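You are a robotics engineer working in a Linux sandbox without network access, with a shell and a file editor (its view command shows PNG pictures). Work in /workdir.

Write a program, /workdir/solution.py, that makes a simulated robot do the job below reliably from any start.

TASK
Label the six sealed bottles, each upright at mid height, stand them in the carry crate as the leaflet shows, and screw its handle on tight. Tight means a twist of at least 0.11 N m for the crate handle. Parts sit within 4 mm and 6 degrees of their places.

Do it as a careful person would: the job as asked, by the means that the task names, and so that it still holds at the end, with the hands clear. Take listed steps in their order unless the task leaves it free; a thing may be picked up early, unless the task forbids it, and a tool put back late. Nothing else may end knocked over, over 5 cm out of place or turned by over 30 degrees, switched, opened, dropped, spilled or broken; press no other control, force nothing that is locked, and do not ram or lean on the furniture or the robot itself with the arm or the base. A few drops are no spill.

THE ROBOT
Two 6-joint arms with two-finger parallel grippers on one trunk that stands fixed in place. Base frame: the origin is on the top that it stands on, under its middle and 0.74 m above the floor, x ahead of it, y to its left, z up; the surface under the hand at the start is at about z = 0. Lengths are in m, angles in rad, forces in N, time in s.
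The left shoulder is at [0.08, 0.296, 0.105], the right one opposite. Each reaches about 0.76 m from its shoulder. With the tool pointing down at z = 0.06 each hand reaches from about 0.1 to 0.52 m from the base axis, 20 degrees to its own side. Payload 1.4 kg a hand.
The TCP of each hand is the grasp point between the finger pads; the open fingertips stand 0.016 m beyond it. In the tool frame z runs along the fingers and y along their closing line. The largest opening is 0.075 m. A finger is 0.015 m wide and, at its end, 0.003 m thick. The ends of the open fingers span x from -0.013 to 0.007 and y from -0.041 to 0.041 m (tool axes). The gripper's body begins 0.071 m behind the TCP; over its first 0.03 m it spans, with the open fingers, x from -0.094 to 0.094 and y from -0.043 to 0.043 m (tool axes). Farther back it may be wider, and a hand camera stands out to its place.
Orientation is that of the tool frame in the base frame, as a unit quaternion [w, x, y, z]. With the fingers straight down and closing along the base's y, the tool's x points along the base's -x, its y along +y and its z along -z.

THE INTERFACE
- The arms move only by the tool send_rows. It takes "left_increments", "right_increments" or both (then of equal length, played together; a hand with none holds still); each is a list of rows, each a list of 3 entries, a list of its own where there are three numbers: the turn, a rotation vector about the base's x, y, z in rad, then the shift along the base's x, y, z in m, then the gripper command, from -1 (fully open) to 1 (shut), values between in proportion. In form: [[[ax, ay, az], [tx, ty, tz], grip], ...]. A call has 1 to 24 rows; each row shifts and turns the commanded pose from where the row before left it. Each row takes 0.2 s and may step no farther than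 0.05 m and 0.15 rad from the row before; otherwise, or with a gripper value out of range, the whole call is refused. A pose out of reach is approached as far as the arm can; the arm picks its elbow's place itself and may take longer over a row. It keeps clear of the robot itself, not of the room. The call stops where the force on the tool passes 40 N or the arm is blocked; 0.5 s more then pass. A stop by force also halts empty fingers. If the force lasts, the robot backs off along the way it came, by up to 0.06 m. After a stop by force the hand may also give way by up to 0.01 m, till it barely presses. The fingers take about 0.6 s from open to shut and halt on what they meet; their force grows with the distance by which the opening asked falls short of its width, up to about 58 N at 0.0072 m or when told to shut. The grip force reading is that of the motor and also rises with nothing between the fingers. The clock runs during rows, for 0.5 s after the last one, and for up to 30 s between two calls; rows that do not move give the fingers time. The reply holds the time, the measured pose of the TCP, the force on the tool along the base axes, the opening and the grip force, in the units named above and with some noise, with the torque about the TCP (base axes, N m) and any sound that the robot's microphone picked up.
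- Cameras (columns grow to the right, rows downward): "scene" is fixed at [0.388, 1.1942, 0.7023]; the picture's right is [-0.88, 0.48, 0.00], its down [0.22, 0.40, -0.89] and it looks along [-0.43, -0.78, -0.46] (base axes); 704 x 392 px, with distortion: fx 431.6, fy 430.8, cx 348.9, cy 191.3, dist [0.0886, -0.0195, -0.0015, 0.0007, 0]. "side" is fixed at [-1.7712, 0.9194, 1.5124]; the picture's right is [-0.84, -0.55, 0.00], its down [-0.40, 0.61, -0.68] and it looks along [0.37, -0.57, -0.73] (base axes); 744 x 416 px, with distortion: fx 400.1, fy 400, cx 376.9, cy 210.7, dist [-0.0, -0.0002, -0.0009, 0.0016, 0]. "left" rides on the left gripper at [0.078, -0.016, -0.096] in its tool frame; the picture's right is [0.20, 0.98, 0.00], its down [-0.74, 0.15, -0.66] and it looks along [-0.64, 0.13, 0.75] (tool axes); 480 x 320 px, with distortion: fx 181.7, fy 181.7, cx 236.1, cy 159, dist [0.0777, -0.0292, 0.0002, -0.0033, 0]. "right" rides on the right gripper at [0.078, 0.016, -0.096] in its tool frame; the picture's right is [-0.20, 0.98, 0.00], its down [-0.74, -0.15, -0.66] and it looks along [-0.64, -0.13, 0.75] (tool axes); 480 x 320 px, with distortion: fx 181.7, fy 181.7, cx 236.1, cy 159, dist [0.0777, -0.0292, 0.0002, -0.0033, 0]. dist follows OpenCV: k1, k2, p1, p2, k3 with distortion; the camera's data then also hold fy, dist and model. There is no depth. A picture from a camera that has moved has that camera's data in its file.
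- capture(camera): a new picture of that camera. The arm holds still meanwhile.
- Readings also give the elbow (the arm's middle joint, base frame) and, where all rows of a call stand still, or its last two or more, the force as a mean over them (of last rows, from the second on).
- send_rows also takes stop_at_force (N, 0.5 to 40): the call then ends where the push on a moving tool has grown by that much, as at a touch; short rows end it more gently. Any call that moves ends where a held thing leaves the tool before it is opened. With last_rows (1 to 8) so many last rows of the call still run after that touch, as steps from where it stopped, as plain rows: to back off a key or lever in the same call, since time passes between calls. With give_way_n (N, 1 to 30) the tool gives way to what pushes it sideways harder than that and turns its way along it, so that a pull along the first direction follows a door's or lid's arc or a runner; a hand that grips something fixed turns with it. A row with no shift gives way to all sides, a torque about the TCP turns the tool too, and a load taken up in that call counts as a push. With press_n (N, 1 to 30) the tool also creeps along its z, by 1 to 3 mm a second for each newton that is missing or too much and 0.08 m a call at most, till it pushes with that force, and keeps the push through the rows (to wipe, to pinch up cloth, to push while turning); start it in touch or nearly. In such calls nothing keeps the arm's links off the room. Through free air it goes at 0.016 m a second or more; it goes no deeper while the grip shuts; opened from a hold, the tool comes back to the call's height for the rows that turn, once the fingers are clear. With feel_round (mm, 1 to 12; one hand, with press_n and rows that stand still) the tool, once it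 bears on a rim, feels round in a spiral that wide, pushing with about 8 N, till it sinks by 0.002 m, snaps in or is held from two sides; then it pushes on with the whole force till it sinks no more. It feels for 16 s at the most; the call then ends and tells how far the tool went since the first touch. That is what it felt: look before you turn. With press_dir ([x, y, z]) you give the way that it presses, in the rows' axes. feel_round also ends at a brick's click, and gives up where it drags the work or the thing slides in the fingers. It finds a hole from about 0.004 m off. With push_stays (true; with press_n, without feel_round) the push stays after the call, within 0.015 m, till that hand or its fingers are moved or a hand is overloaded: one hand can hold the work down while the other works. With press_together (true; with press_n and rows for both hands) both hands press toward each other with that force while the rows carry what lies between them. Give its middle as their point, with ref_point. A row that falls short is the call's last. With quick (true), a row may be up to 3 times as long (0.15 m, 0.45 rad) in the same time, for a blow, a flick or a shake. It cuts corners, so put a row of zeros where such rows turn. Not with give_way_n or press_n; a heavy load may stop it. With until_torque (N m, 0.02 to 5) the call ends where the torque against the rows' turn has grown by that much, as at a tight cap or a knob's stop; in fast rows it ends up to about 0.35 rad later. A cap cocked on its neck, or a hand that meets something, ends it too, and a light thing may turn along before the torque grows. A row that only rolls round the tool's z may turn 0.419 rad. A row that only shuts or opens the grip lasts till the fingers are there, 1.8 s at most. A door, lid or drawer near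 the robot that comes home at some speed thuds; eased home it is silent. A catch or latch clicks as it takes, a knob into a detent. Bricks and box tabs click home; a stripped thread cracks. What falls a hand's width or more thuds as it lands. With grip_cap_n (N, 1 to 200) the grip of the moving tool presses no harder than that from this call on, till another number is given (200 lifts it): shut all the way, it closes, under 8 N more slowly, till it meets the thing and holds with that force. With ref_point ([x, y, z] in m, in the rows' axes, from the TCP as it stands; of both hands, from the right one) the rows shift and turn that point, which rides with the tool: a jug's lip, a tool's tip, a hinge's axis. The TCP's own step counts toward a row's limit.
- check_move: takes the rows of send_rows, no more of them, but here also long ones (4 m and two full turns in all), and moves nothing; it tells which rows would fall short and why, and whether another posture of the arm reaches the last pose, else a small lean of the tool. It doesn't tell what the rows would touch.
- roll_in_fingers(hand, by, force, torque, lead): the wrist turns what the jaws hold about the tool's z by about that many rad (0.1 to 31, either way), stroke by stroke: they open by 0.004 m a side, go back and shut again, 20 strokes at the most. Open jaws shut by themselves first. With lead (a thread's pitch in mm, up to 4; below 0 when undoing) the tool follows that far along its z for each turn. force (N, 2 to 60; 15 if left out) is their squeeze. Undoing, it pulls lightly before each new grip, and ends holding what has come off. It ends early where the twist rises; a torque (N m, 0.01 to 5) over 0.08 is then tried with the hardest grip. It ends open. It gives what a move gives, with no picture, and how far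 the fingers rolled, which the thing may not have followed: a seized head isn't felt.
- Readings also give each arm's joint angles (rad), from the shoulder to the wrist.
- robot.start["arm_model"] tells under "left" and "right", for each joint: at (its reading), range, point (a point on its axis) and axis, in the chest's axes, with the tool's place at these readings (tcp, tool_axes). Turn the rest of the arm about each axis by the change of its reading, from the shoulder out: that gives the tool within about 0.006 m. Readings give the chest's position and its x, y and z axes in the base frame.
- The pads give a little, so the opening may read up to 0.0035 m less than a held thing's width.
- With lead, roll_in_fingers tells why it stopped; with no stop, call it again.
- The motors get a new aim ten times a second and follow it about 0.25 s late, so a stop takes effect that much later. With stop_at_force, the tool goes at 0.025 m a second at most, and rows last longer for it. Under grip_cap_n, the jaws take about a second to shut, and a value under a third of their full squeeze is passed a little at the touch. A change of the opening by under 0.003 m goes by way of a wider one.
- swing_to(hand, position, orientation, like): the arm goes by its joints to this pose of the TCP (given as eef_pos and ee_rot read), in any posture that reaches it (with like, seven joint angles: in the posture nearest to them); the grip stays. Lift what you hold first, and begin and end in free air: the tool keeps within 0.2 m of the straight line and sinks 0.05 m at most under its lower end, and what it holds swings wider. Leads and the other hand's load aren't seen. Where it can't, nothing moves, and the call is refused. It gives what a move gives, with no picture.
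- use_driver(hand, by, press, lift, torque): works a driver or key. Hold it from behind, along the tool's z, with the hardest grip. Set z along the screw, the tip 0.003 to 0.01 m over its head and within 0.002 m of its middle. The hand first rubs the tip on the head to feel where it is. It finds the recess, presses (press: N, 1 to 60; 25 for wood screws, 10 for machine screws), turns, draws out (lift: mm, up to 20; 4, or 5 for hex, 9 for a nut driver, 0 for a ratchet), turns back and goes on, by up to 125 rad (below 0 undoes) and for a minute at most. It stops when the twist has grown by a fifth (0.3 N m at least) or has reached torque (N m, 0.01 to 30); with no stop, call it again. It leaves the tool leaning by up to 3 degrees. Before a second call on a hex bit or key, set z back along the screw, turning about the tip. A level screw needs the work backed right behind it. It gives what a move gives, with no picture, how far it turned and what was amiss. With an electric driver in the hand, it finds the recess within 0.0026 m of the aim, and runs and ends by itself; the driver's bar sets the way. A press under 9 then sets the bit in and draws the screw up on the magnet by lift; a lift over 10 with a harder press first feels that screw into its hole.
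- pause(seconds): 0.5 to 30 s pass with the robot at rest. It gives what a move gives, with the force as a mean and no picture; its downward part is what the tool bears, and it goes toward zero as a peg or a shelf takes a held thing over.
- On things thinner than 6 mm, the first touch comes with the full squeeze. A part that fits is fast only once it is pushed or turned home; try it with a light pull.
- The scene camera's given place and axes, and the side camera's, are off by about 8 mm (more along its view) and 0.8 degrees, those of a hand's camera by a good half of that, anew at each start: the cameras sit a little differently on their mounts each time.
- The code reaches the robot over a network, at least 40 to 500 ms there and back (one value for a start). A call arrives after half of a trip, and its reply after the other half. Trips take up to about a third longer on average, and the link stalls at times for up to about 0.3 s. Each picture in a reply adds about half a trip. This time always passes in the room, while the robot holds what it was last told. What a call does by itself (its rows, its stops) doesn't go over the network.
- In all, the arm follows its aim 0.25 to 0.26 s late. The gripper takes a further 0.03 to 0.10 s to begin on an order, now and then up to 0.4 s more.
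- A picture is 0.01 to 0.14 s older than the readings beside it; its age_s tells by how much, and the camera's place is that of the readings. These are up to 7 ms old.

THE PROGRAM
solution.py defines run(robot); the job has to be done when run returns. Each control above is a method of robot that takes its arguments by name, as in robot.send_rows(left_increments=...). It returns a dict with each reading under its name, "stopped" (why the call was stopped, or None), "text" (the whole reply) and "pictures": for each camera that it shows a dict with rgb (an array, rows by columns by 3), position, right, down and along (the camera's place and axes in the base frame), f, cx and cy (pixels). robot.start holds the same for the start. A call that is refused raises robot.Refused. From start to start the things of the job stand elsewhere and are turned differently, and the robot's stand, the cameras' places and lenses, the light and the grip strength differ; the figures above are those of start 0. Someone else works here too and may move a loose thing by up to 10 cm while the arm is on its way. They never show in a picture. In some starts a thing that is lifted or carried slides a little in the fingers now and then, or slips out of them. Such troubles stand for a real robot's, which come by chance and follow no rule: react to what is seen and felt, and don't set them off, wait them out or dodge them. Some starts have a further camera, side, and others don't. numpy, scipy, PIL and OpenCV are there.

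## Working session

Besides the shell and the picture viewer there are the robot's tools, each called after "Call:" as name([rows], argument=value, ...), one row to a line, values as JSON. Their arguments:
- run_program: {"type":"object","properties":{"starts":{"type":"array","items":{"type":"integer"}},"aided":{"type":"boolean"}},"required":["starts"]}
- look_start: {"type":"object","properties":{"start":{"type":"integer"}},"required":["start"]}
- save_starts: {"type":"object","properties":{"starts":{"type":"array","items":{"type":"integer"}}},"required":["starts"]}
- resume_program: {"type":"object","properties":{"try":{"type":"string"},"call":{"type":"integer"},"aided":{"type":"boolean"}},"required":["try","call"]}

Start 0 reads:
clock: 0.0
left_eef_pos: [0.3888, 0.2207, 0.1278]
left_ee_rot: [-0.001, 0.0, 1.0, -0.004]
left_ft_force: [-0.1, 0.0, 0.3]
left_moment: [0.02, 0.01, 0.04]
left_finger_gap: 0.0751
left_gripper_force: 0.0
left_joint angles: [0.206, 0.429, 0.0, 1.29, 1.421, 1.564, 0.206]
left_elbow: [0.187, 0.2725, 0.3455]
right_eef_pos: [0.3984, -0.295, 0.1209]
right_ee_rot: [-0.01, 0.002, 1.0, 0.006]
right_ft_force: [-0.7, 0.1, -0.1]
right_moment: [0.01, -0.03, 0.05]
right_finger_gap: 0.0749
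right_gripper_force: 0.0
right_joint angles: [0.009, 0.454, 0.0, 1.286, 1.422, 1.559, 0.012]
right_elbow: [0.1963, -0.2994, 0.3422]
chest position: [-0.0001, -0.0, 0.1049]
chest axes: [[1.0, 0.0, 0.0], [0.0, 1.0, 0.0], [0.0, 0.0, 1.0]]
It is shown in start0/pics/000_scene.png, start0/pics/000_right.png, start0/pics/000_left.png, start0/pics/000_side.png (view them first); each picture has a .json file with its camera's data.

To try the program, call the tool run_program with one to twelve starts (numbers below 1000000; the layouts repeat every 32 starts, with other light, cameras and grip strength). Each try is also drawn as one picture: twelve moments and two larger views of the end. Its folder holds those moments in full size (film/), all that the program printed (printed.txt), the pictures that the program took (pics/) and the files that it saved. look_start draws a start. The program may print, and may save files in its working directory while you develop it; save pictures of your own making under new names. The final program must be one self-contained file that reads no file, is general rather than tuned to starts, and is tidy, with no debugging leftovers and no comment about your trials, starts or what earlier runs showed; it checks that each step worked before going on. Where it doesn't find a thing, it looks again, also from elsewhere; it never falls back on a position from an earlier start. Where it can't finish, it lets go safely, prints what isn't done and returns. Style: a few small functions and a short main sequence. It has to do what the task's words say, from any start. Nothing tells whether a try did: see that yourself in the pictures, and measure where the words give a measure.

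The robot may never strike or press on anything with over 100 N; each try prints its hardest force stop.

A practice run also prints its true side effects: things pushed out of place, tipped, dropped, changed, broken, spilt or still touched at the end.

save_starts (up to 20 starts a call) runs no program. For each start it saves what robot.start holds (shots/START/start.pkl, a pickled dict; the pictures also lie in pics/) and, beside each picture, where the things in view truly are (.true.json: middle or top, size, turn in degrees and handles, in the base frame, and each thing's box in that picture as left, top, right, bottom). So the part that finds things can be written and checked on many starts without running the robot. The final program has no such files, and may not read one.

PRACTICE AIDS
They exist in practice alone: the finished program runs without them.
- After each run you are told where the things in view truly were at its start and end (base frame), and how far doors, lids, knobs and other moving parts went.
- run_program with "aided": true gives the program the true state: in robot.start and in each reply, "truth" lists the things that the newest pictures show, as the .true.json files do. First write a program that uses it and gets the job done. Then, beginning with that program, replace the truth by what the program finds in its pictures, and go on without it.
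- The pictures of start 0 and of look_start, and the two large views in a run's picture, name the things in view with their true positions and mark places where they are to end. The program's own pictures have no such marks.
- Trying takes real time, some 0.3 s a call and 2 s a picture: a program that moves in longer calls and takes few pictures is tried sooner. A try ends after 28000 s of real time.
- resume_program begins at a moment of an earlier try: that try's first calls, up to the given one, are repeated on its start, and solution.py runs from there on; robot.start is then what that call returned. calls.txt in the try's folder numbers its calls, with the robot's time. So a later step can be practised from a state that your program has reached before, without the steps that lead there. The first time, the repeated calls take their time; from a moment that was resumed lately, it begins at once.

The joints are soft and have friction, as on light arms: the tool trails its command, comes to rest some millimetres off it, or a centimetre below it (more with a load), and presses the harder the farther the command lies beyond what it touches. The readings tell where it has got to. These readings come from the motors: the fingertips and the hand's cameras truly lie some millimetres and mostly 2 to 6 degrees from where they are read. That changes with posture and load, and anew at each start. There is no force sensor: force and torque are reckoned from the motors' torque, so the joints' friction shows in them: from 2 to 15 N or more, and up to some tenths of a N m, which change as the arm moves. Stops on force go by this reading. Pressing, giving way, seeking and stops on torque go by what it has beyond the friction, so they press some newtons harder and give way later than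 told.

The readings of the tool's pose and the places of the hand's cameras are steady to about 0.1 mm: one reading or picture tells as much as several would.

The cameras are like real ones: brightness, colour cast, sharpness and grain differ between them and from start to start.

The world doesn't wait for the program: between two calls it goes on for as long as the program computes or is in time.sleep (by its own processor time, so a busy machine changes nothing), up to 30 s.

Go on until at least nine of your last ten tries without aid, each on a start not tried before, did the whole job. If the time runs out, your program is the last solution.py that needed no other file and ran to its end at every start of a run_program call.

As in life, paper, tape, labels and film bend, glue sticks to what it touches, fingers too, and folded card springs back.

```bash
cd /workdir; ls -laR . | head -50; cat start0/pics/*.json; nproc; free -g; python3 --version
```

```text
.:
total 16
drwxr-xr-x  4 agent agent 4096 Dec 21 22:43 .
drwxr-xr-x 22 root  root  4096 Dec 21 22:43 ..
drwxr-xr-x  2 agent agent 4096 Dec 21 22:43 pics
drwxr-xr-x  3 agent agent 4096 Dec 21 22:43 start0

./pics:
total 8
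drwxr-xr-x 2 agent agent 4096 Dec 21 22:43 .
drwxr-xr-x 4 agent agent 4096 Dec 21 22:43 ..

./start0:
total 12
drwxr-xr-x 3 agent agent 4096 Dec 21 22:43 .
drwxr-xr-x 4 agent agent 4096 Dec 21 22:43 ..
drwxr-xr-x 2 agent agent 4096 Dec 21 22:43 pics

./start0/pics:
total 1312
drwxr-xr-x 2 agent agent   4096 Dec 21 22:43 .
drwxr-xr-x 3 agent agent   4096 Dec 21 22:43 ..
-rw-r--r-- 1 agent agent    276 Jan  1  1970 000_left.json
-rw-r--r-- 1 agent agent 213399 Jan  1  1970 000_left.png
-rw-r--r-- 1 agent agent    277 Jan  1  1970 000_right.json
-rw-r--r-- 1 agent agent 213626 Jan  1  1970 000_right.png
-rw-r--r-- 1 agent agent    275 Jan  1  1970 000_scene.json
-rw-r--r-- 1 agent agent 402996 Jan  1  1970 000_scene.png
-rw-r--r-- 1 agent agent    276 Jan  1  1970 000_side.json
-rw-r--r-- 1 agent agent 476713 Jan  1  1970 000_side.png
{"position": [0.3119, 0.2049, 0.225], "right": [-0.2032, 0.9791, -0.0073], "down": [0.7395, 0.1584, 0.6542], "along": [0.6417, 0.1275, -0.7563], "f": 181.7, "cx": 236.1, "cy": 159.0, "fy": 181.7, "dist": [0.0777, -0.0292, 0.0002, -0.0033, 0], "model": "radial", "age_s": 0.05}{"position": [0.3229, -0.279, 0.2192], "right": [0.2063, 0.9784, 0.0056], "down": [0.7521, -0.1623, 0.6388], "along": [0.626, -0.1276, -0.7693], "f": 181.7, "cx": 236.1, "cy": 159.0, "fy": 181.7, "dist": [0.0777, -0.0292, 0.0002, -0.0033, 0], "model": "radial", "age_s": 0.046}{"position": [0.388, 1.1942, 0.7023], "right": [-0.8777, 0.4793, 0.0], "down": [0.2199, 0.4027, -0.8885], "along": [-0.4258, -0.7798, -0.4588], "f": 431.6, "cx": 348.9, "cy": 191.3, "fy": 430.8, "dist": [0.0886, -0.0195, -0.0015, 0.0007, 0], "model": "radial", "age_s": 0.03}{"position": [-1.7712, 0.9194, 1.5124], "right": [-0.8359, -0.5488, 0.0], "down": [-0.402, 0.6123, -0.6808], "along": [0.3737, -0.5691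, -0.7324], "f": 400.1, "cx": 376.9, "cy": 210.7, "fy": 400.0, "dist": [-0.0, -0.0002, -0.0009, 0.0016, 0], "model": "radial", "age_s": 0.034}2
               total        used        free      shared  buff/cache   available
Mem:               3           0           3           0           0           3
Swap:              0           0           0
Python 3.13.15
```

View /workdir/start0/pics/000_scene.png

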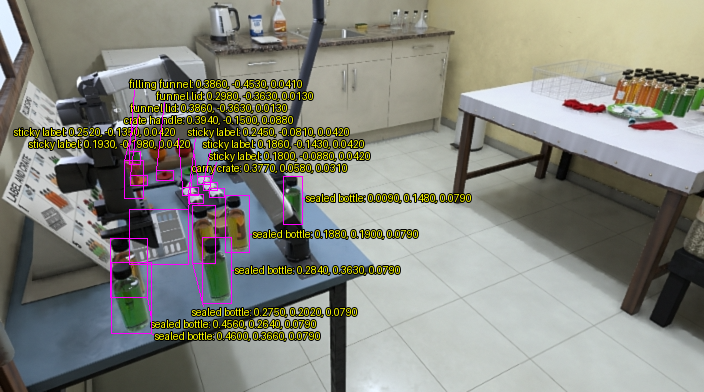

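View /workdir/start0/pics/000_right.png

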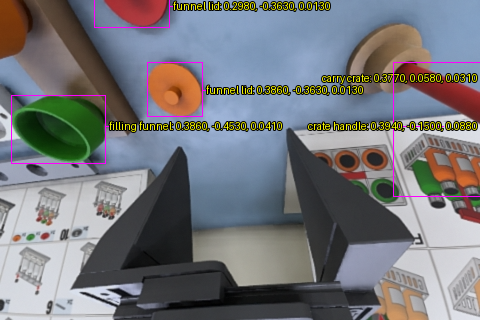

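View /workdir/start0/pics/000_left.png

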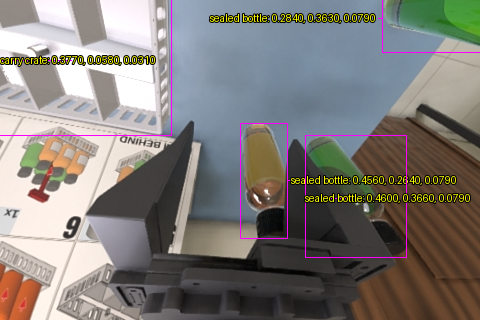

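View /workdir/start0/pics/000_side.png

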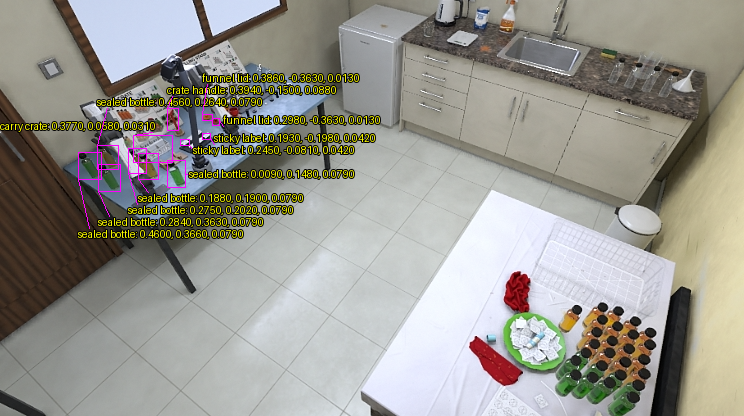

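Call:
save_starts(starts=[0,1,2,3,4,5,6,7,8,9,10,11,12,13,14,15,16,17,18,19])

```text
shots/0: start.pkl, pics/000_scene.true.json, pics/000_right.true.json, pics/000_left.true.json, pics/000_side.true.json
shots/1: start.pkl, pics/000_scene.true.json, pics/000_right.true.json, pics/000_left.true.json, pics/000_side.true.json
shots/2: start.pkl, pics/000_scene.true.json, pics/000_right.true.json, pics/000_left.true.json, pics/000_side.true.json
shots/3: start.pkl, pics/000_scene.true.json, pics/000_right.true.json, pics/000_left.true.json, pics/000_side.true.json
shots/4: start.pkl, pics/000_scene.true.json, pics/000_right.true.json, pics/000_left.true.json, pics/000_side.true.json
shots/5: start.pkl, pics/000_scene.true.json, pics/000_right.true.json, pics/000_left.true.json, pics/000_side.true.json
shots/6: start.pkl, pics/000_scene.true.json, pics/000_right.true.json, pics/000_left.true.json, pics/000_side.true.json
shots/7: start.pkl, pics/000_scene.true.json, pics/000_right.true.json, pics/000_left.true.json, pics/000_side.true.json
shots/8: start.pkl, pics/000_scene.true.json, pics/000_right.true.json, pics/000_left.true.json, pics/000_side.true.json
shots/9: start.pkl, pics/000_scene.true.json, pics/000_right.true.json, pics/000_left.true.json, pics/000_side.true.json
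shots/10: start.pkl, pics/000_scene.true.json, pics/000_right.true.json, pics/000_left.true.json, pics/000_side.true.json
shots/11: start.pkl, pics/000_scene.true.json, pics/000_right.true.json, pics/000_left.true.json, pics/000_side.true.json
shots/12: start.pkl, pics/000_scene.true.json, pics/000_right.true.json, pics/000_left.true.json, pics/000_side.true.json
shots/13: start.pkl, pics/000_scene.true.json, pics/000_right.true.json, pics/000_left.true.json, pics/000_side.true.json
shots/14: start.pkl, pics/000_scene.true.json, pics/000_right.true.json, pics/000_left.true.json, pics/000_side.true.json
shots/15: start.pkl, pics/000_scene.true.json, pics/000_right.true.json, pics/000_left.true.json, pics/000_side.true.json
start 16: the simulator could not run this start; take another
shots/17: start.pkl, pics/000_scene.true.json, pics/000_right.true.json, pics/000_left.true.json, pics/000_side.true.json
shots/18: start.pkl, pics/000_scene.true.json, pics/000_right.true.json, pics/000_left.true.json, pics/000_side.true.json
shots/19: start.pkl, pics/000_scene.true.json, pics/000_right.true.json, pics/000_left.true.json, pics/000_side.true.json
```

Call:
look_start(start=1)

```text
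clock: 0.0
left_eef_pos: [0.163, 0.5407, 0.1282]
left_ee_rot: [-0.004, -0.003, 1.0, 0.004]
left_ft_force: [-0.6, -0.2, 0.2]
left_moment: [0.01, 0.01, -0.01]
left_finger_gap: 0.0751
left_gripper_force: 0.1
left_joint angles: [-1.018, 0.035, 0.0, 1.78, 1.323, 1.581, -1.012]
left_elbow: [0.0743, 0.3265, 0.3692]
right_eef_pos: [0.3971, -0.2952, 0.1247]
right_ee_rot: [-0.006, 0.003, 1.0, 0.004]
right_ft_force: [-0.4, 0.5, -0.9]
right_moment: [-0.02, 0.04, 0.05]
right_finger_gap: 0.0749
right_gripper_force: 0.0
right_joint angles: [0.009, 0.442, 0.0, 1.288, 1.424, 1.562, 0.014]
right_elbow: [0.1932, -0.2984, 0.3471]
chest position: [0.0, -0.0001, 0.105]
chest axes: [[1.0, 0.0, 0.0], [0.0, 1.0, 0.0], [0.0, 0.0, 1.0]]
pictures: runs/002_start1/pics/000_scene.png, runs/002_start1/pics/000_right.png, runs/002_start1/pics/000_left.png, runs/002_start1/pics/000_side.png
```

```bash
cd /workdir; ls shots/0 shots/0/pics; for f in shots/0/pics/*.true.json; do echo $f; cat $f; echo; done; python3 -c "
import pickle
s=pickle.load(open('shots/0/start.pkl','rb'))
for k,v in s.items():
    if k=='pictures':
        for c,p in v.items(): print(c,{a:(b if a!='rgb' else b.shape) for a,b in p.items()})
    else: print(k,repr(v))
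"; pip list 2>/dev/null
```

```text
shots/0:
pics
start.pkl

shots/0/pics:
000_left.json
000_left.png
000_left.true.json
000_right.json
000_right.png
000_right.true.json
000_scene.json
000_scene.png
000_scene.true.json
000_side.json
000_side.png
000_side.true.json
shots/0/pics/000_left.true.json
{"time_s": 0.0, "things": [{"name": "carry crate", "centre": [0.377, 0.058, 0.031], "size": [0.17, 0.128, 0.062], "yaw": -92.0, "tilt": 0, "foot_top_z": [0.0, 0.062], "box": [-28, -16, 171, 135]}, {"name": "sealed bottle", "centre": [0.188, 0.19, 0.079], "size": [0.05, 0.05, 0.157], "yaw": -57.0, "tilt": 0, "foot_top_z": [0.0, 0.157]}, {"name": "sticky label", "centre": [0.18, -0.088, 0.042], "size": [0.037, 0.04, 0.008], "yaw": -173.0, "tilt": 0, "foot_top_z": [0.038, 0.046]}, {"name": "sealed bottle", "centre": [0.275, 0.202, 0.079], "size": [0.05, 0.05, 0.157], "yaw": 50.0, "tilt": 0, "foot_top_z": [0.0, 0.157]}, {"name": "sticky label", "centre": [0.186, -0.143, 0.042], "size": [0.037, 0.04, 0.008], "yaw": -173.0, "tilt": 0, "foot_top_z": [0.038, 0.046]}, {"name": "sealed bottle", "centre": [0.456, 0.264, 0.079], "size": [0.05, 0.05, 0.157], "yaw": 102.0, "tilt": 0, "foot_top_z": [0.0, 0.157], "box": [240, 123, 287, 238]}, {"name": "sticky label", "centre": [0.193, -0.198, 0.042], "size": [0.037, 0.04, 0.008], "yaw": -173.0, "tilt": 0, "foot_top_z": [0.038, 0.046]}, {"name": "sealed bottle", "centre": [0.009, 0.148, 0.079], "size": [0.05, 0.05, 0.157], "yaw": 95.0, "tilt": 0, "foot_top_z": [0.0, 0.157]}, {"name": "sticky label", "centre": [0.245, -0.081, 0.042], "size": [0.037, 0.04, 0.008], "yaw": -173.0, "tilt": 0, "foot_top_z": [0.038, 0.046]}, {"name": "sealed bottle", "centre": [0.284, 0.363, 0.079], "size": [0.05, 0.05, 0.157], "yaw": 7.0, "tilt": 0, "foot_top_z": [0.0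, 0.157], "box": [382, -15, 490, 52]}, {"name": "sticky label", "centre": [0.252, -0.135, 0.042], "size": [0.037, 0.04, 0.008], "yaw": -173.0, "tilt": 0, "foot_top_z": [0.038, 0.046]}, {"name": "sealed bottle", "centre": [0.46, 0.366, 0.079], "size": [0.05, 0.05, 0.157], "yaw": 98.0, "tilt": 0, "foot_top_z": [0.0, 0.157], "box": [305, 135, 406, 257]}, {"name": "crate handle", "centre": [0.394, -0.15, 0.088], "size": [0.058, 0.016, 0.156], "yaw": -59.0, "tilt": 0, "foot_top_z": [0.01, 0.166]}, {"name": "funnel lid", "centre": [0.386, -0.363, 0.013], "size": [0.058, 0.058, 0.026], "yaw": -90.0, "tilt": 0, "foot_top_z": [0.0, 0.026]}, {"name": "funnel lid", "centre": [0.298, -0.363, 0.013], "size": [0.058, 0.058, 0.026], "yaw": -90.0, "tilt": 0, "foot_top_z": [0.0, 0.026]}, {"name": "filling funnel", "centre": [0.386, -0.453, 0.041], "size": [0.056, 0.056, 0.078], "yaw": -90.0, "tilt": 0, "foot_top_z": [0.002, 0.08]}]}
shots/0/pics/000_right.true.json
{"time_s": 0.0, "things": [{"name": "carry crate", "centre": [0.377, 0.058, 0.031], "size": [0.17, 0.128, 0.062], "yaw": -92.0, "tilt": 0, "foot_top_z": [0.0, 0.062], "box": [487, 77, 492, 85]}, {"name": "sealed bottle", "centre": [0.188, 0.19, 0.079], "size": [0.05, 0.05, 0.157], "yaw": -57.0, "tilt": 0, "foot_top_z": [0.0, 0.157]}, {"name": "sticky label", "centre": [0.18, -0.088, 0.042], "size": [0.037, 0.04, 0.008], "yaw": -173.0, "tilt": 0, "foot_top_z": [0.038, 0.046]}, {"name": "sealed bottle", "centre": [0.275, 0.202, 0.079], "size": [0.05, 0.05, 0.157], "yaw": 50.0, "tilt": 0, "foot_top_z": [0.0, 0.157]}, {"name": "sticky label", "centre": [0.186, -0.143, 0.042], "size": [0.037, 0.04, 0.008], "yaw": -173.0, "tilt": 0, "foot_top_z": [0.038, 0.046]}, {"name": "sealed bottle", "centre": [0.456, 0.264, 0.079], "size": [0.05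, 0.05, 0.157], "yaw": 102.0, "tilt": 0, "foot_top_z": [0.0, 0.157]}, {"name": "sticky label", "centre": [0.193, -0.198, 0.042], "size": [0.037, 0.04, 0.008], "yaw": -173.0, "tilt": 0, "foot_top_z": [0.038, 0.046]}, {"name": "sealed bottle", "centre": [0.009, 0.148, 0.079], "size": [0.05, 0.05, 0.157], "yaw": 95.0, "tilt": 0, "foot_top_z": [0.0, 0.157]}, {"name": "sticky label", "centre": [0.245, -0.081, 0.042], "size": [0.037, 0.04, 0.008], "yaw": -173.0, "tilt": 0, "foot_top_z": [0.038, 0.046]}, {"name": "sealed bottle", "centre": [0.284, 0.363, 0.079], "size": [0.05, 0.05, 0.157], "yaw": 7.0, "tilt": 0, "foot_top_z": [0.0, 0.157]}, {"name": "sticky label", "centre": [0.252, -0.135, 0.042], "size": [0.037, 0.04, 0.008], "yaw": -173.0, "tilt": 0, "foot_top_z": [0.038, 0.046]}, {"name": "sealed bottle", "centre": [0.46, 0.366, 0.079], "size": [0.05, 0.05, 0.157], "yaw": 98.0, "tilt": 0, "foot_top_z": [0.0, 0.157]}, {"name": "crate handle", "centre": [0.394, -0.15, 0.088], "size": [0.058, 0.016, 0.156], "yaw": -59.0, "tilt": 0, "foot_top_z": [0.01, 0.166], "box": [393, 62, 493, 196]}, {"name": "funnel lid", "centre": [0.386, -0.363, 0.013], "size": [0.058, 0.058, 0.026], "yaw": -90.0, "tilt": 0, "foot_top_z": [0.0, 0.026], "box": [147, 62, 202, 116]}, {"name": "funnel lid", "centre": [0.298, -0.363, 0.013], "size": [0.058, 0.058, 0.026], "yaw": -90.0, "tilt": 0, "foot_top_z": [0.0, 0.026], "box": [94, -17, 169, 27]}, {"name": "filling funnel", "centre": [0.386, -0.453, 0.041], "size": [0.056, 0.056, 0.078], "yaw": -90.0, "tilt": 0, "foot_top_z": [0.002, 0.08], "box": [11, 95, 105, 163]}]}
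shots/0/pics/000_scene.true.json
{"time_s": 0.0, "things": [{"name": "carry crate", "centre": [0.377, 0.058, 0.031], "size": [0.17, 0.128, 0.062], "yaw": -92.0, "tilt": 0, "foot_top_z": [0.0, 0.062], "box": [129, 209, 188, 264]}, {"name": "sealed bottle", "centre": [0.188, 0.19, 0.079], "size": [0.05, 0.05, 0.157], "yaw": -57.0, "tilt": 0, "foot_top_z": [0.0, 0.157], "box": [225, 195, 249, 252]}, {"name": "sticky label", "centre": [0.18, -0.088, 0.042], "size": [0.037, 0.04, 0.008], "yaw": -173.0, "tilt": 0, "foot_top_z": [0.038, 0.046], "box": [209, 188, 224, 197]}, {"name": "sealed bottle", "centre": [0.275, 0.202, 0.079], "size": [0.05, 0.05, 0.157], "yaw": 50.0, "tilt": 0, "foot_top_z": [0.0, 0.157], "box": [192, 205, 215, 263]}, {"name": "sticky label", "centre": [0.186, -0.143, 0.042], "size": [0.037, 0.04, 0.008], "yaw": -173.0, "tilt": 0, "foot_top_z": [0.038, 0.046], "box": [203, 182, 217, 190]}, {"name": "sealed bottle", "centre": [0.456, 0.264, 0.079], "size": [0.05, 0.05, 0.157], "yaw": 102.0, "tilt": 0, "foot_top_z": [0.0, 0.157], "box": [110, 238, 147, 297]}, {"name": "sticky label", "centre": [0.193, -0.198, 0.042], "size": [0.037, 0.04, 0.008], "yaw": -173.0, "tilt": 0, "foot_top_z": [0.038, 0.046], "box": [197, 176, 210, 184]}, {"name": "sealed bottle", "centre": [0.009, 0.148, 0.079], "size": [0.05, 0.05, 0.157], "yaw": 95.0, "tilt": 0, "foot_top_z": [0.0, 0.157], "box": [283, 176, 302, 224]}, {"name": "sticky label", "centre": [0.245, -0.081, 0.042], "size": [0.037, 0.04, 0.008], "yaw": -173.0, "tilt": 0, "foot_top_z": [0.038, 0.046], "box": [188, 194, 203, 203]}, {"name": "sealed bottle", "centre": [0.284, 0.363, 0.079], "size": [0.05, 0.05, 0.157], "yaw": 7.0, "tilt": 0, "foot_top_z": [0.0, 0.157], "box": [202, 237, 231, 303]}, {"name": "sticky label",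 "centre": [0.252, -0.135, 0.042], "size": [0.037, 0.04, 0.008], "yaw": -173.0, "tilt": 0, "foot_top_z": [0.038, 0.046], "box": [182, 187, 198, 195]}, {"name": "sealed bottle", "centre": [0.46, 0.366, 0.079], "size": [0.05, 0.05, 0.157], "yaw": 98.0, "tilt": 0, "foot_top_z": [0.0, 0.157], "box": [111, 262, 151, 333]}, {"name": "crate handle", "centre": [0.394, -0.15, 0.088], "size": [0.058, 0.016, 0.156], "yaw": -59.0, "tilt": 0, "foot_top_z": [0.01, 0.166], "box": [124, 160, 143, 198]}, {"name": "funnel lid", "centre": [0.386, -0.363, 0.013], "size": [0.058, 0.058, 0.026], "yaw": -90.0, "tilt": 0, "foot_top_z": [0.0, 0.026], "box": [130, 175, 147, 185]}, {"name": "funnel lid", "centre": [0.298, -0.363, 0.013], "size": [0.058, 0.058, 0.026], "yaw": -90.0, "tilt": 0, "foot_top_z": [0.0, 0.026], "box": [156, 170, 173, 180]}, {"name": "filling funnel", "centre": [0.386, -0.453, 0.041], "size": [0.056, 0.056, 0.078], "yaw": -90.0, "tilt": 0, "foot_top_z": [0.002, 0.08], "box": [129, 151, 140, 164]}]}
shots/0/pics/000_side.true.json
{"time_s": 0.0, "things": [{"name": "carry crate", "centre": [0.377, 0.058, 0.031], "size": [0.17, 0.128, 0.062], "yaw": -92.0, "tilt": 0, "foot_top_z": [0.0, 0.062], "box": [133, 135, 172, 162]}, {"name": "sealed bottle", "centre": [0.188, 0.19, 0.079], "size": [0.05, 0.05, 0.157], "yaw": -57.0, "tilt": 0, "foot_top_z": [0.0, 0.157], "box": [138, 153, 158, 179]}, {"name": "sticky label", "centre": [0.18, -0.088, 0.042], "size": [0.037, 0.04, 0.008], "yaw": -173.0, "tilt": 0, "foot_top_z": [0.038, 0.046]}, {"name": "sealed bottle", "centre": [0.275, 0.202, 0.079], "size": [0.05, 0.05, 0.157], "yaw": 50.0, "tilt": 0, "foot_top_z": [0.0, 0.157], "box": [128, 148, 146, 173]}, {"name": "sticky label", "centre": [0.186, -0.143, 0.042], "size": [0.037,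 0.04, 0.008], "yaw": -173.0, "tilt": 0, "foot_top_z": [0.038, 0.046]}, {"name": "sealed bottle", "centre": [0.456, 0.264, 0.079], "size": [0.05, 0.05, 0.157], "yaw": 102.0, "tilt": 0, "foot_top_z": [0.0, 0.157], "box": [97, 145, 118, 169]}, {"name": "sticky label", "centre": [0.193, -0.198, 0.042], "size": [0.037, 0.04, 0.008], "yaw": -173.0, "tilt": 0, "foot_top_z": [0.038, 0.046], "box": [202, 133, 210, 139]}, {"name": "sealed bottle", "centre": [0.009, 0.148, 0.079], "size": [0.05, 0.05, 0.157], "yaw": 95.0, "tilt": 0, "foot_top_z": [0.0, 0.157], "box": [167, 160, 185, 187]}, {"name": "sticky label", "centre": [0.245, -0.081, 0.042], "size": [0.037, 0.04, 0.008], "yaw": -173.0, "tilt": 0, "foot_top_z": [0.038, 0.046], "box": [180, 139, 189, 145]}, {"name": "sealed bottle", "centre": [0.284, 0.363, 0.079], "size": [0.05, 0.05, 0.157], "yaw": 7.0, "tilt": 0, "foot_top_z": [0.0, 0.157], "box": [98, 164, 120, 191]}, {"name": "sticky label", "centre": [0.252, -0.135, 0.042], "size": [0.037, 0.04, 0.008], "yaw": -173.0, "tilt": 0, "foot_top_z": [0.038, 0.046]}, {"name": "sealed bottle", "centre": [0.46, 0.366, 0.079], "size": [0.05, 0.05, 0.157], "yaw": 98.0, "tilt": 0, "foot_top_z": [0.0, 0.157], "box": [78, 152, 101, 179]}, {"name": "crate handle", "centre": [0.394, -0.15, 0.088], "size": [0.058, 0.016, 0.156], "yaw": -59.0, "tilt": 0, "foot_top_z": [0.01, 0.166], "box": [167, 108, 178, 130]}, {"name": "funnel lid", "centre": [0.386, -0.363, 0.013], "size": [0.058, 0.058, 0.026], "yaw": -90.0, "tilt": 0, "foot_top_z": [0.0, 0.026], "box": [202, 114, 212, 120]}, {"name": "funnel lid", "centre": [0.298, -0.363, 0.013], "size": [0.058, 0.058, 0.026], "yaw": -90.0, "tilt": 0, "foot_top_z": [0.0, 0.026], "box": [212, 118, 219, 125]}, {"name": "filling funnel", "centre": [0.386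, -0.453, 0.041], "size": [0.056, 0.056, 0.078], "yaw": -90.0, "tilt": 0, "foot_top_z": [0.002, 0.08]}]}
stopped None
text 'clock: 0.0\nleft_eef_pos: [0.3888, 0.2207, 0.1278]\nleft_ee_rot: [-0.001, 0.0, 1.0, -0.004]\nleft_ft_force: [-0.1, 0.0, 0.3]\nleft_moment: [0.02, 0.01, 0.04]\nleft_finger_gap: 0.0751\nleft_gripper_force: 0.0\nleft_joint angles: [0.206, 0.429, 0.0, 1.29, 1.421, 1.564, 0.206]\nleft_elbow: [0.187, 0.2725, 0.3455]\nright_eef_pos: [0.3984, -0.295, 0.1209]\nright_ee_rot: [-0.01, 0.002, 1.0, 0.006]\nright_ft_force: [-0.7, 0.1, -0.1]\nright_moment: [0.01, -0.03, 0.05]\nright_finger_gap: 0.0749\nright_gripper_force: 0.0\nright_joint angles: [0.009, 0.454, 0.0, 1.286, 1.422, 1.559, 0.012]\nright_elbow: [0.1963, -0.2994, 0.3422]\nchest position: [-0.0001, -0.0, 0.1049]\nchest axes: [[1.0, 0.0, 0.0], [0.0, 1.0, 0.0], [0.0, 0.0, 1.0]]'
clock 0.0
left_eef_pos [0.3888, 0.2207, 0.1278]
left_ee_rot [-0.001, 0.0, 1.0, -0.004]
left_ft_force [-0.1, 0.0, 0.3]
left_moment [0.02, 0.01, 0.04]
left_finger_gap 0.0751
left_gripper_force 0.0
left_joint angles [0.206, 0.429, 0.0, 1.29, 1.421, 1.564, 0.206]
left_elbow [0.187, 0.2725, 0.3455]
right_eef_pos [0.3984, -0.295, 0.1209]
right_ee_rot [-0.01, 0.002, 1.0, 0.006]
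right_ft_force [-0.7, 0.1, -0.1]
right_moment [0.01, -0.03, 0.05]
right_finger_gap 0.0749
right_gripper_force 0.0
right_joint angles [0.009, 0.454, 0.0, 1.286, 1.422, 1.559, 0.012]
right_elbow [0.1963, -0.2994, 0.3422]
chest position [-0.0001, -0.0, 0.1049]
chest axes [[1.0, 0.0, 0.0], [0.0, 1.0, 0.0], [0.0, 0.0, 1.0]]
scene {'position': array([0.388 , 1.1942, 0.7023]), 'right': array([-0.8777,  0.4793,  0.    ]), 'down': array([ 0.2199,  0.4027, -0.8885]), 'along': array([-0.4258, -0.7798, -0.4588]), 'f': 431.6, 'cx': 348.9, 'cy': 191.3, 'fy': 430.8, 'dist': array([ 0.0886, -0.0195, -0.0015,  0.0007,  0.    ]), 'model': 'radial', 'age_s': 0.03, 'rgb': (392, 704, 3)}
right {'position': array([ 0.3229, -0.279 ,  0.2192]), 'right': array([0.2063, 0.9784, 0.0056]), 'down': array([ 0.7521, -0.1623,  0.6388]), 'along': array([ 0.626 , -0.1276, -0.7693]), 'f': 181.7, 'cx': 236.1, 'cy': 159.0, 'fy': 181.7, 'dist': array([ 0.0777, -0.0292,  0.0002, -0.0033,  0.    ]), 'model': 'radial', 'age_s': 0.046, 'rgb': (320, 480, 3)}
left {'position': array([0.3119, 0.2049, 0.225 ]), 'right': array([-0.2032,  0.9791, -0.0073]), 'down': array([0.7395, 0.1584, 0.6542]), 'along': array([ 0.6417,  0.1275, -0.7563]), 'f': 181.7, 'cx': 236.1, 'cy': 159.0, 'fy': 181.7, 'dist': array([ 0.0777, -0.0292,  0.0002, -0.0033,  0.    ]), 'model': 'radial', 'age_s': 0.05, 'rgb': (320, 480, 3)}
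side {'position': array([-1.7712,  0.9194,  1.5124]), 'right': array([-0.8359, -0.5488,  0.    ]), 'down': array([-0.402 ,  0.6123, -0.6808]), 'along': array([ 0.3737, -0.5691, -0.7324]), 'f': 400.1, 'cx': 376.9, 'cy': 210.7, 'fy': 400.0, 'dist': array([-0.    , -0.0002, -0.0009,  0.0016,  0.    ]), 'model': 'radial', 'age_s': 0.034, 'rgb': (416, 744, 3)}
arm_model {'left': {'at': [0.20647, 0.4297, 0.0, 1.29015, 1.4214, 1.56364, 0.20647], 'range': [[-2.58309, 3.01942], [-1.53589, 2.05949], [0.0, 0.0], [0.03491, 3.05433], [-1.53589, 1.53589], [0.03491, 3.10669], [-2.05949, 2.05949]], 'point': [[0.06, 0.3, -0.0409], [0.0796, 0.2959, 0.0], [0.0796, 0.2959, 0.0], [0.1872, 0.2733, 0.24], [0.4331, 0.2218, 0.263], [0.4718, 0.2137, 0.189], [0.4331, 0.2216, 0.1537]], 'axis': [[0.0, 0.0, -1.0], [0.205, 0.9788, 0.0], [0.0, 0.0, 0.0], [0.205, 0.9788, 0.0], [0.205, 0.9788, 0.0], [0.9788, -0.205, 0.0004], [0.001, 0.0071, 1.0]], 'slides': [False, False, False, False, False, False, False], 'tcp': [0.3889, 0.2207, 0.0228], 'tool_axes': [[-1.0, 0.0001, 0.001], [0.0001, 1.0, -0.0071], [-0.001, -0.0071, -1.0]]}, 'right': {'at': [0.00803, 0.45396, 0.0, 1.28648, 1.42209, 1.5591, 0.01187], 'range': [[-2.58309, 3.01942], [-1.53589, 2.05949], [0.0, 0.0], [0.03491, 3.05433], [-1.53589, 1.53589], [0.03491, 3.10669], [-2.05949, 2.05949]], 'point': [[0.06, -0.3, -0.0409], [0.08, -0.2998, 0.0], [0.08, -0.2998, 0.0], [0.1958, -0.2989, 0.2373], [0.4474, -0.2969, 0.2551], [0.4853, -0.2966, 0.1803], [0.4451, -0.2965, 0.1458]], 'axis': [[0.0, 0.0, 1.0], [-0.008, 1.0, 0.0], [0.0, 0.0, 0.0], [-0.008, 1.0, 0.0], [-0.008, 1.0, 0.0], [-0.9998, -0.008, 0.021], [-0.0211, 0.0114, -0.9997]], 'slides': [False, False, False, False, False, False, False], 'tcp': [0.3983, -0.2949, 0.0158], 'tool_axes': [[-0.9998, 0.0038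, 0.0211], [0.0041, 0.9999, 0.0114], [-0.0211, 0.0114, -0.9997]]}}
```

View /workdir/runs/002_start1/pics/000_scene.png

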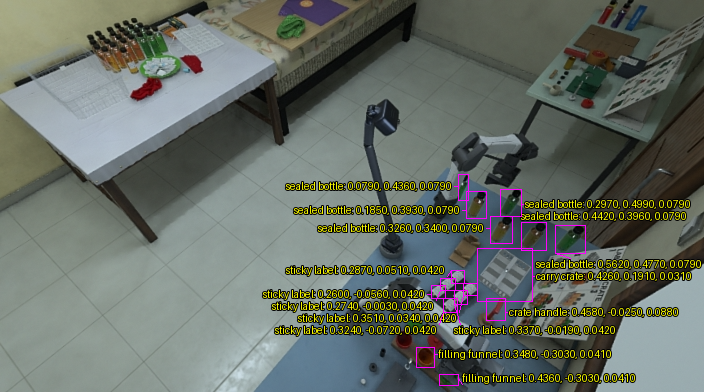

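Call:
save_starts(starts=[20,21,22,23,24,25,26,27,28,29,30,31,48])

```text
shots/20: start.pkl, pics/000_scene.true.json, pics/000_right.true.json, pics/000_left.true.json, pics/000_side.true.json
shots/21: start.pkl, pics/000_scene.true.json, pics/000_right.true.json, pics/000_left.true.json, pics/000_side.true.json
shots/22: start.pkl, pics/000_scene.true.json, pics/000_right.true.json, pics/000_left.true.json, pics/000_side.true.json
shots/23: start.pkl, pics/000_scene.true.json, pics/000_right.true.json, pics/000_left.true.json, pics/000_side.true.json
shots/24: start.pkl, pics/000_scene.true.json, pics/000_right.true.json, pics/000_left.true.json, pics/000_side.true.json
shots/25: start.pkl, pics/000_scene.true.json, pics/000_right.true.json, pics/000_left.true.json, pics/000_side.true.json
shots/26: start.pkl, pics/000_scene.true.json, pics/000_right.true.json, pics/000_left.true.json, pics/000_side.true.json
shots/27: start.pkl, pics/000_scene.true.json, pics/000_right.true.json, pics/000_left.true.json, pics/000_side.true.json
shots/28: start.pkl, pics/000_scene.true.json, pics/000_right.true.json, pics/000_left.true.json, pics/000_side.true.json
shots/29: start.pkl, pics/000_scene.true.json, pics/000_right.true.json, pics/000_left.true.json, pics/000_side.true.json
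shots/30: start.pkl, pics/000_scene.true.json, pics/000_right.true.json, pics/000_left.true.json, pics/000_side.true.json
shots/31: start.pkl, pics/000_scene.true.json, pics/000_right.true.json, pics/000_left.true.json, pics/000_side.true.json
shots/48: start.pkl, pics/000_scene.true.json, pics/000_right.true.json, pics/000_left.true.json, pics/000_side.true.json
```

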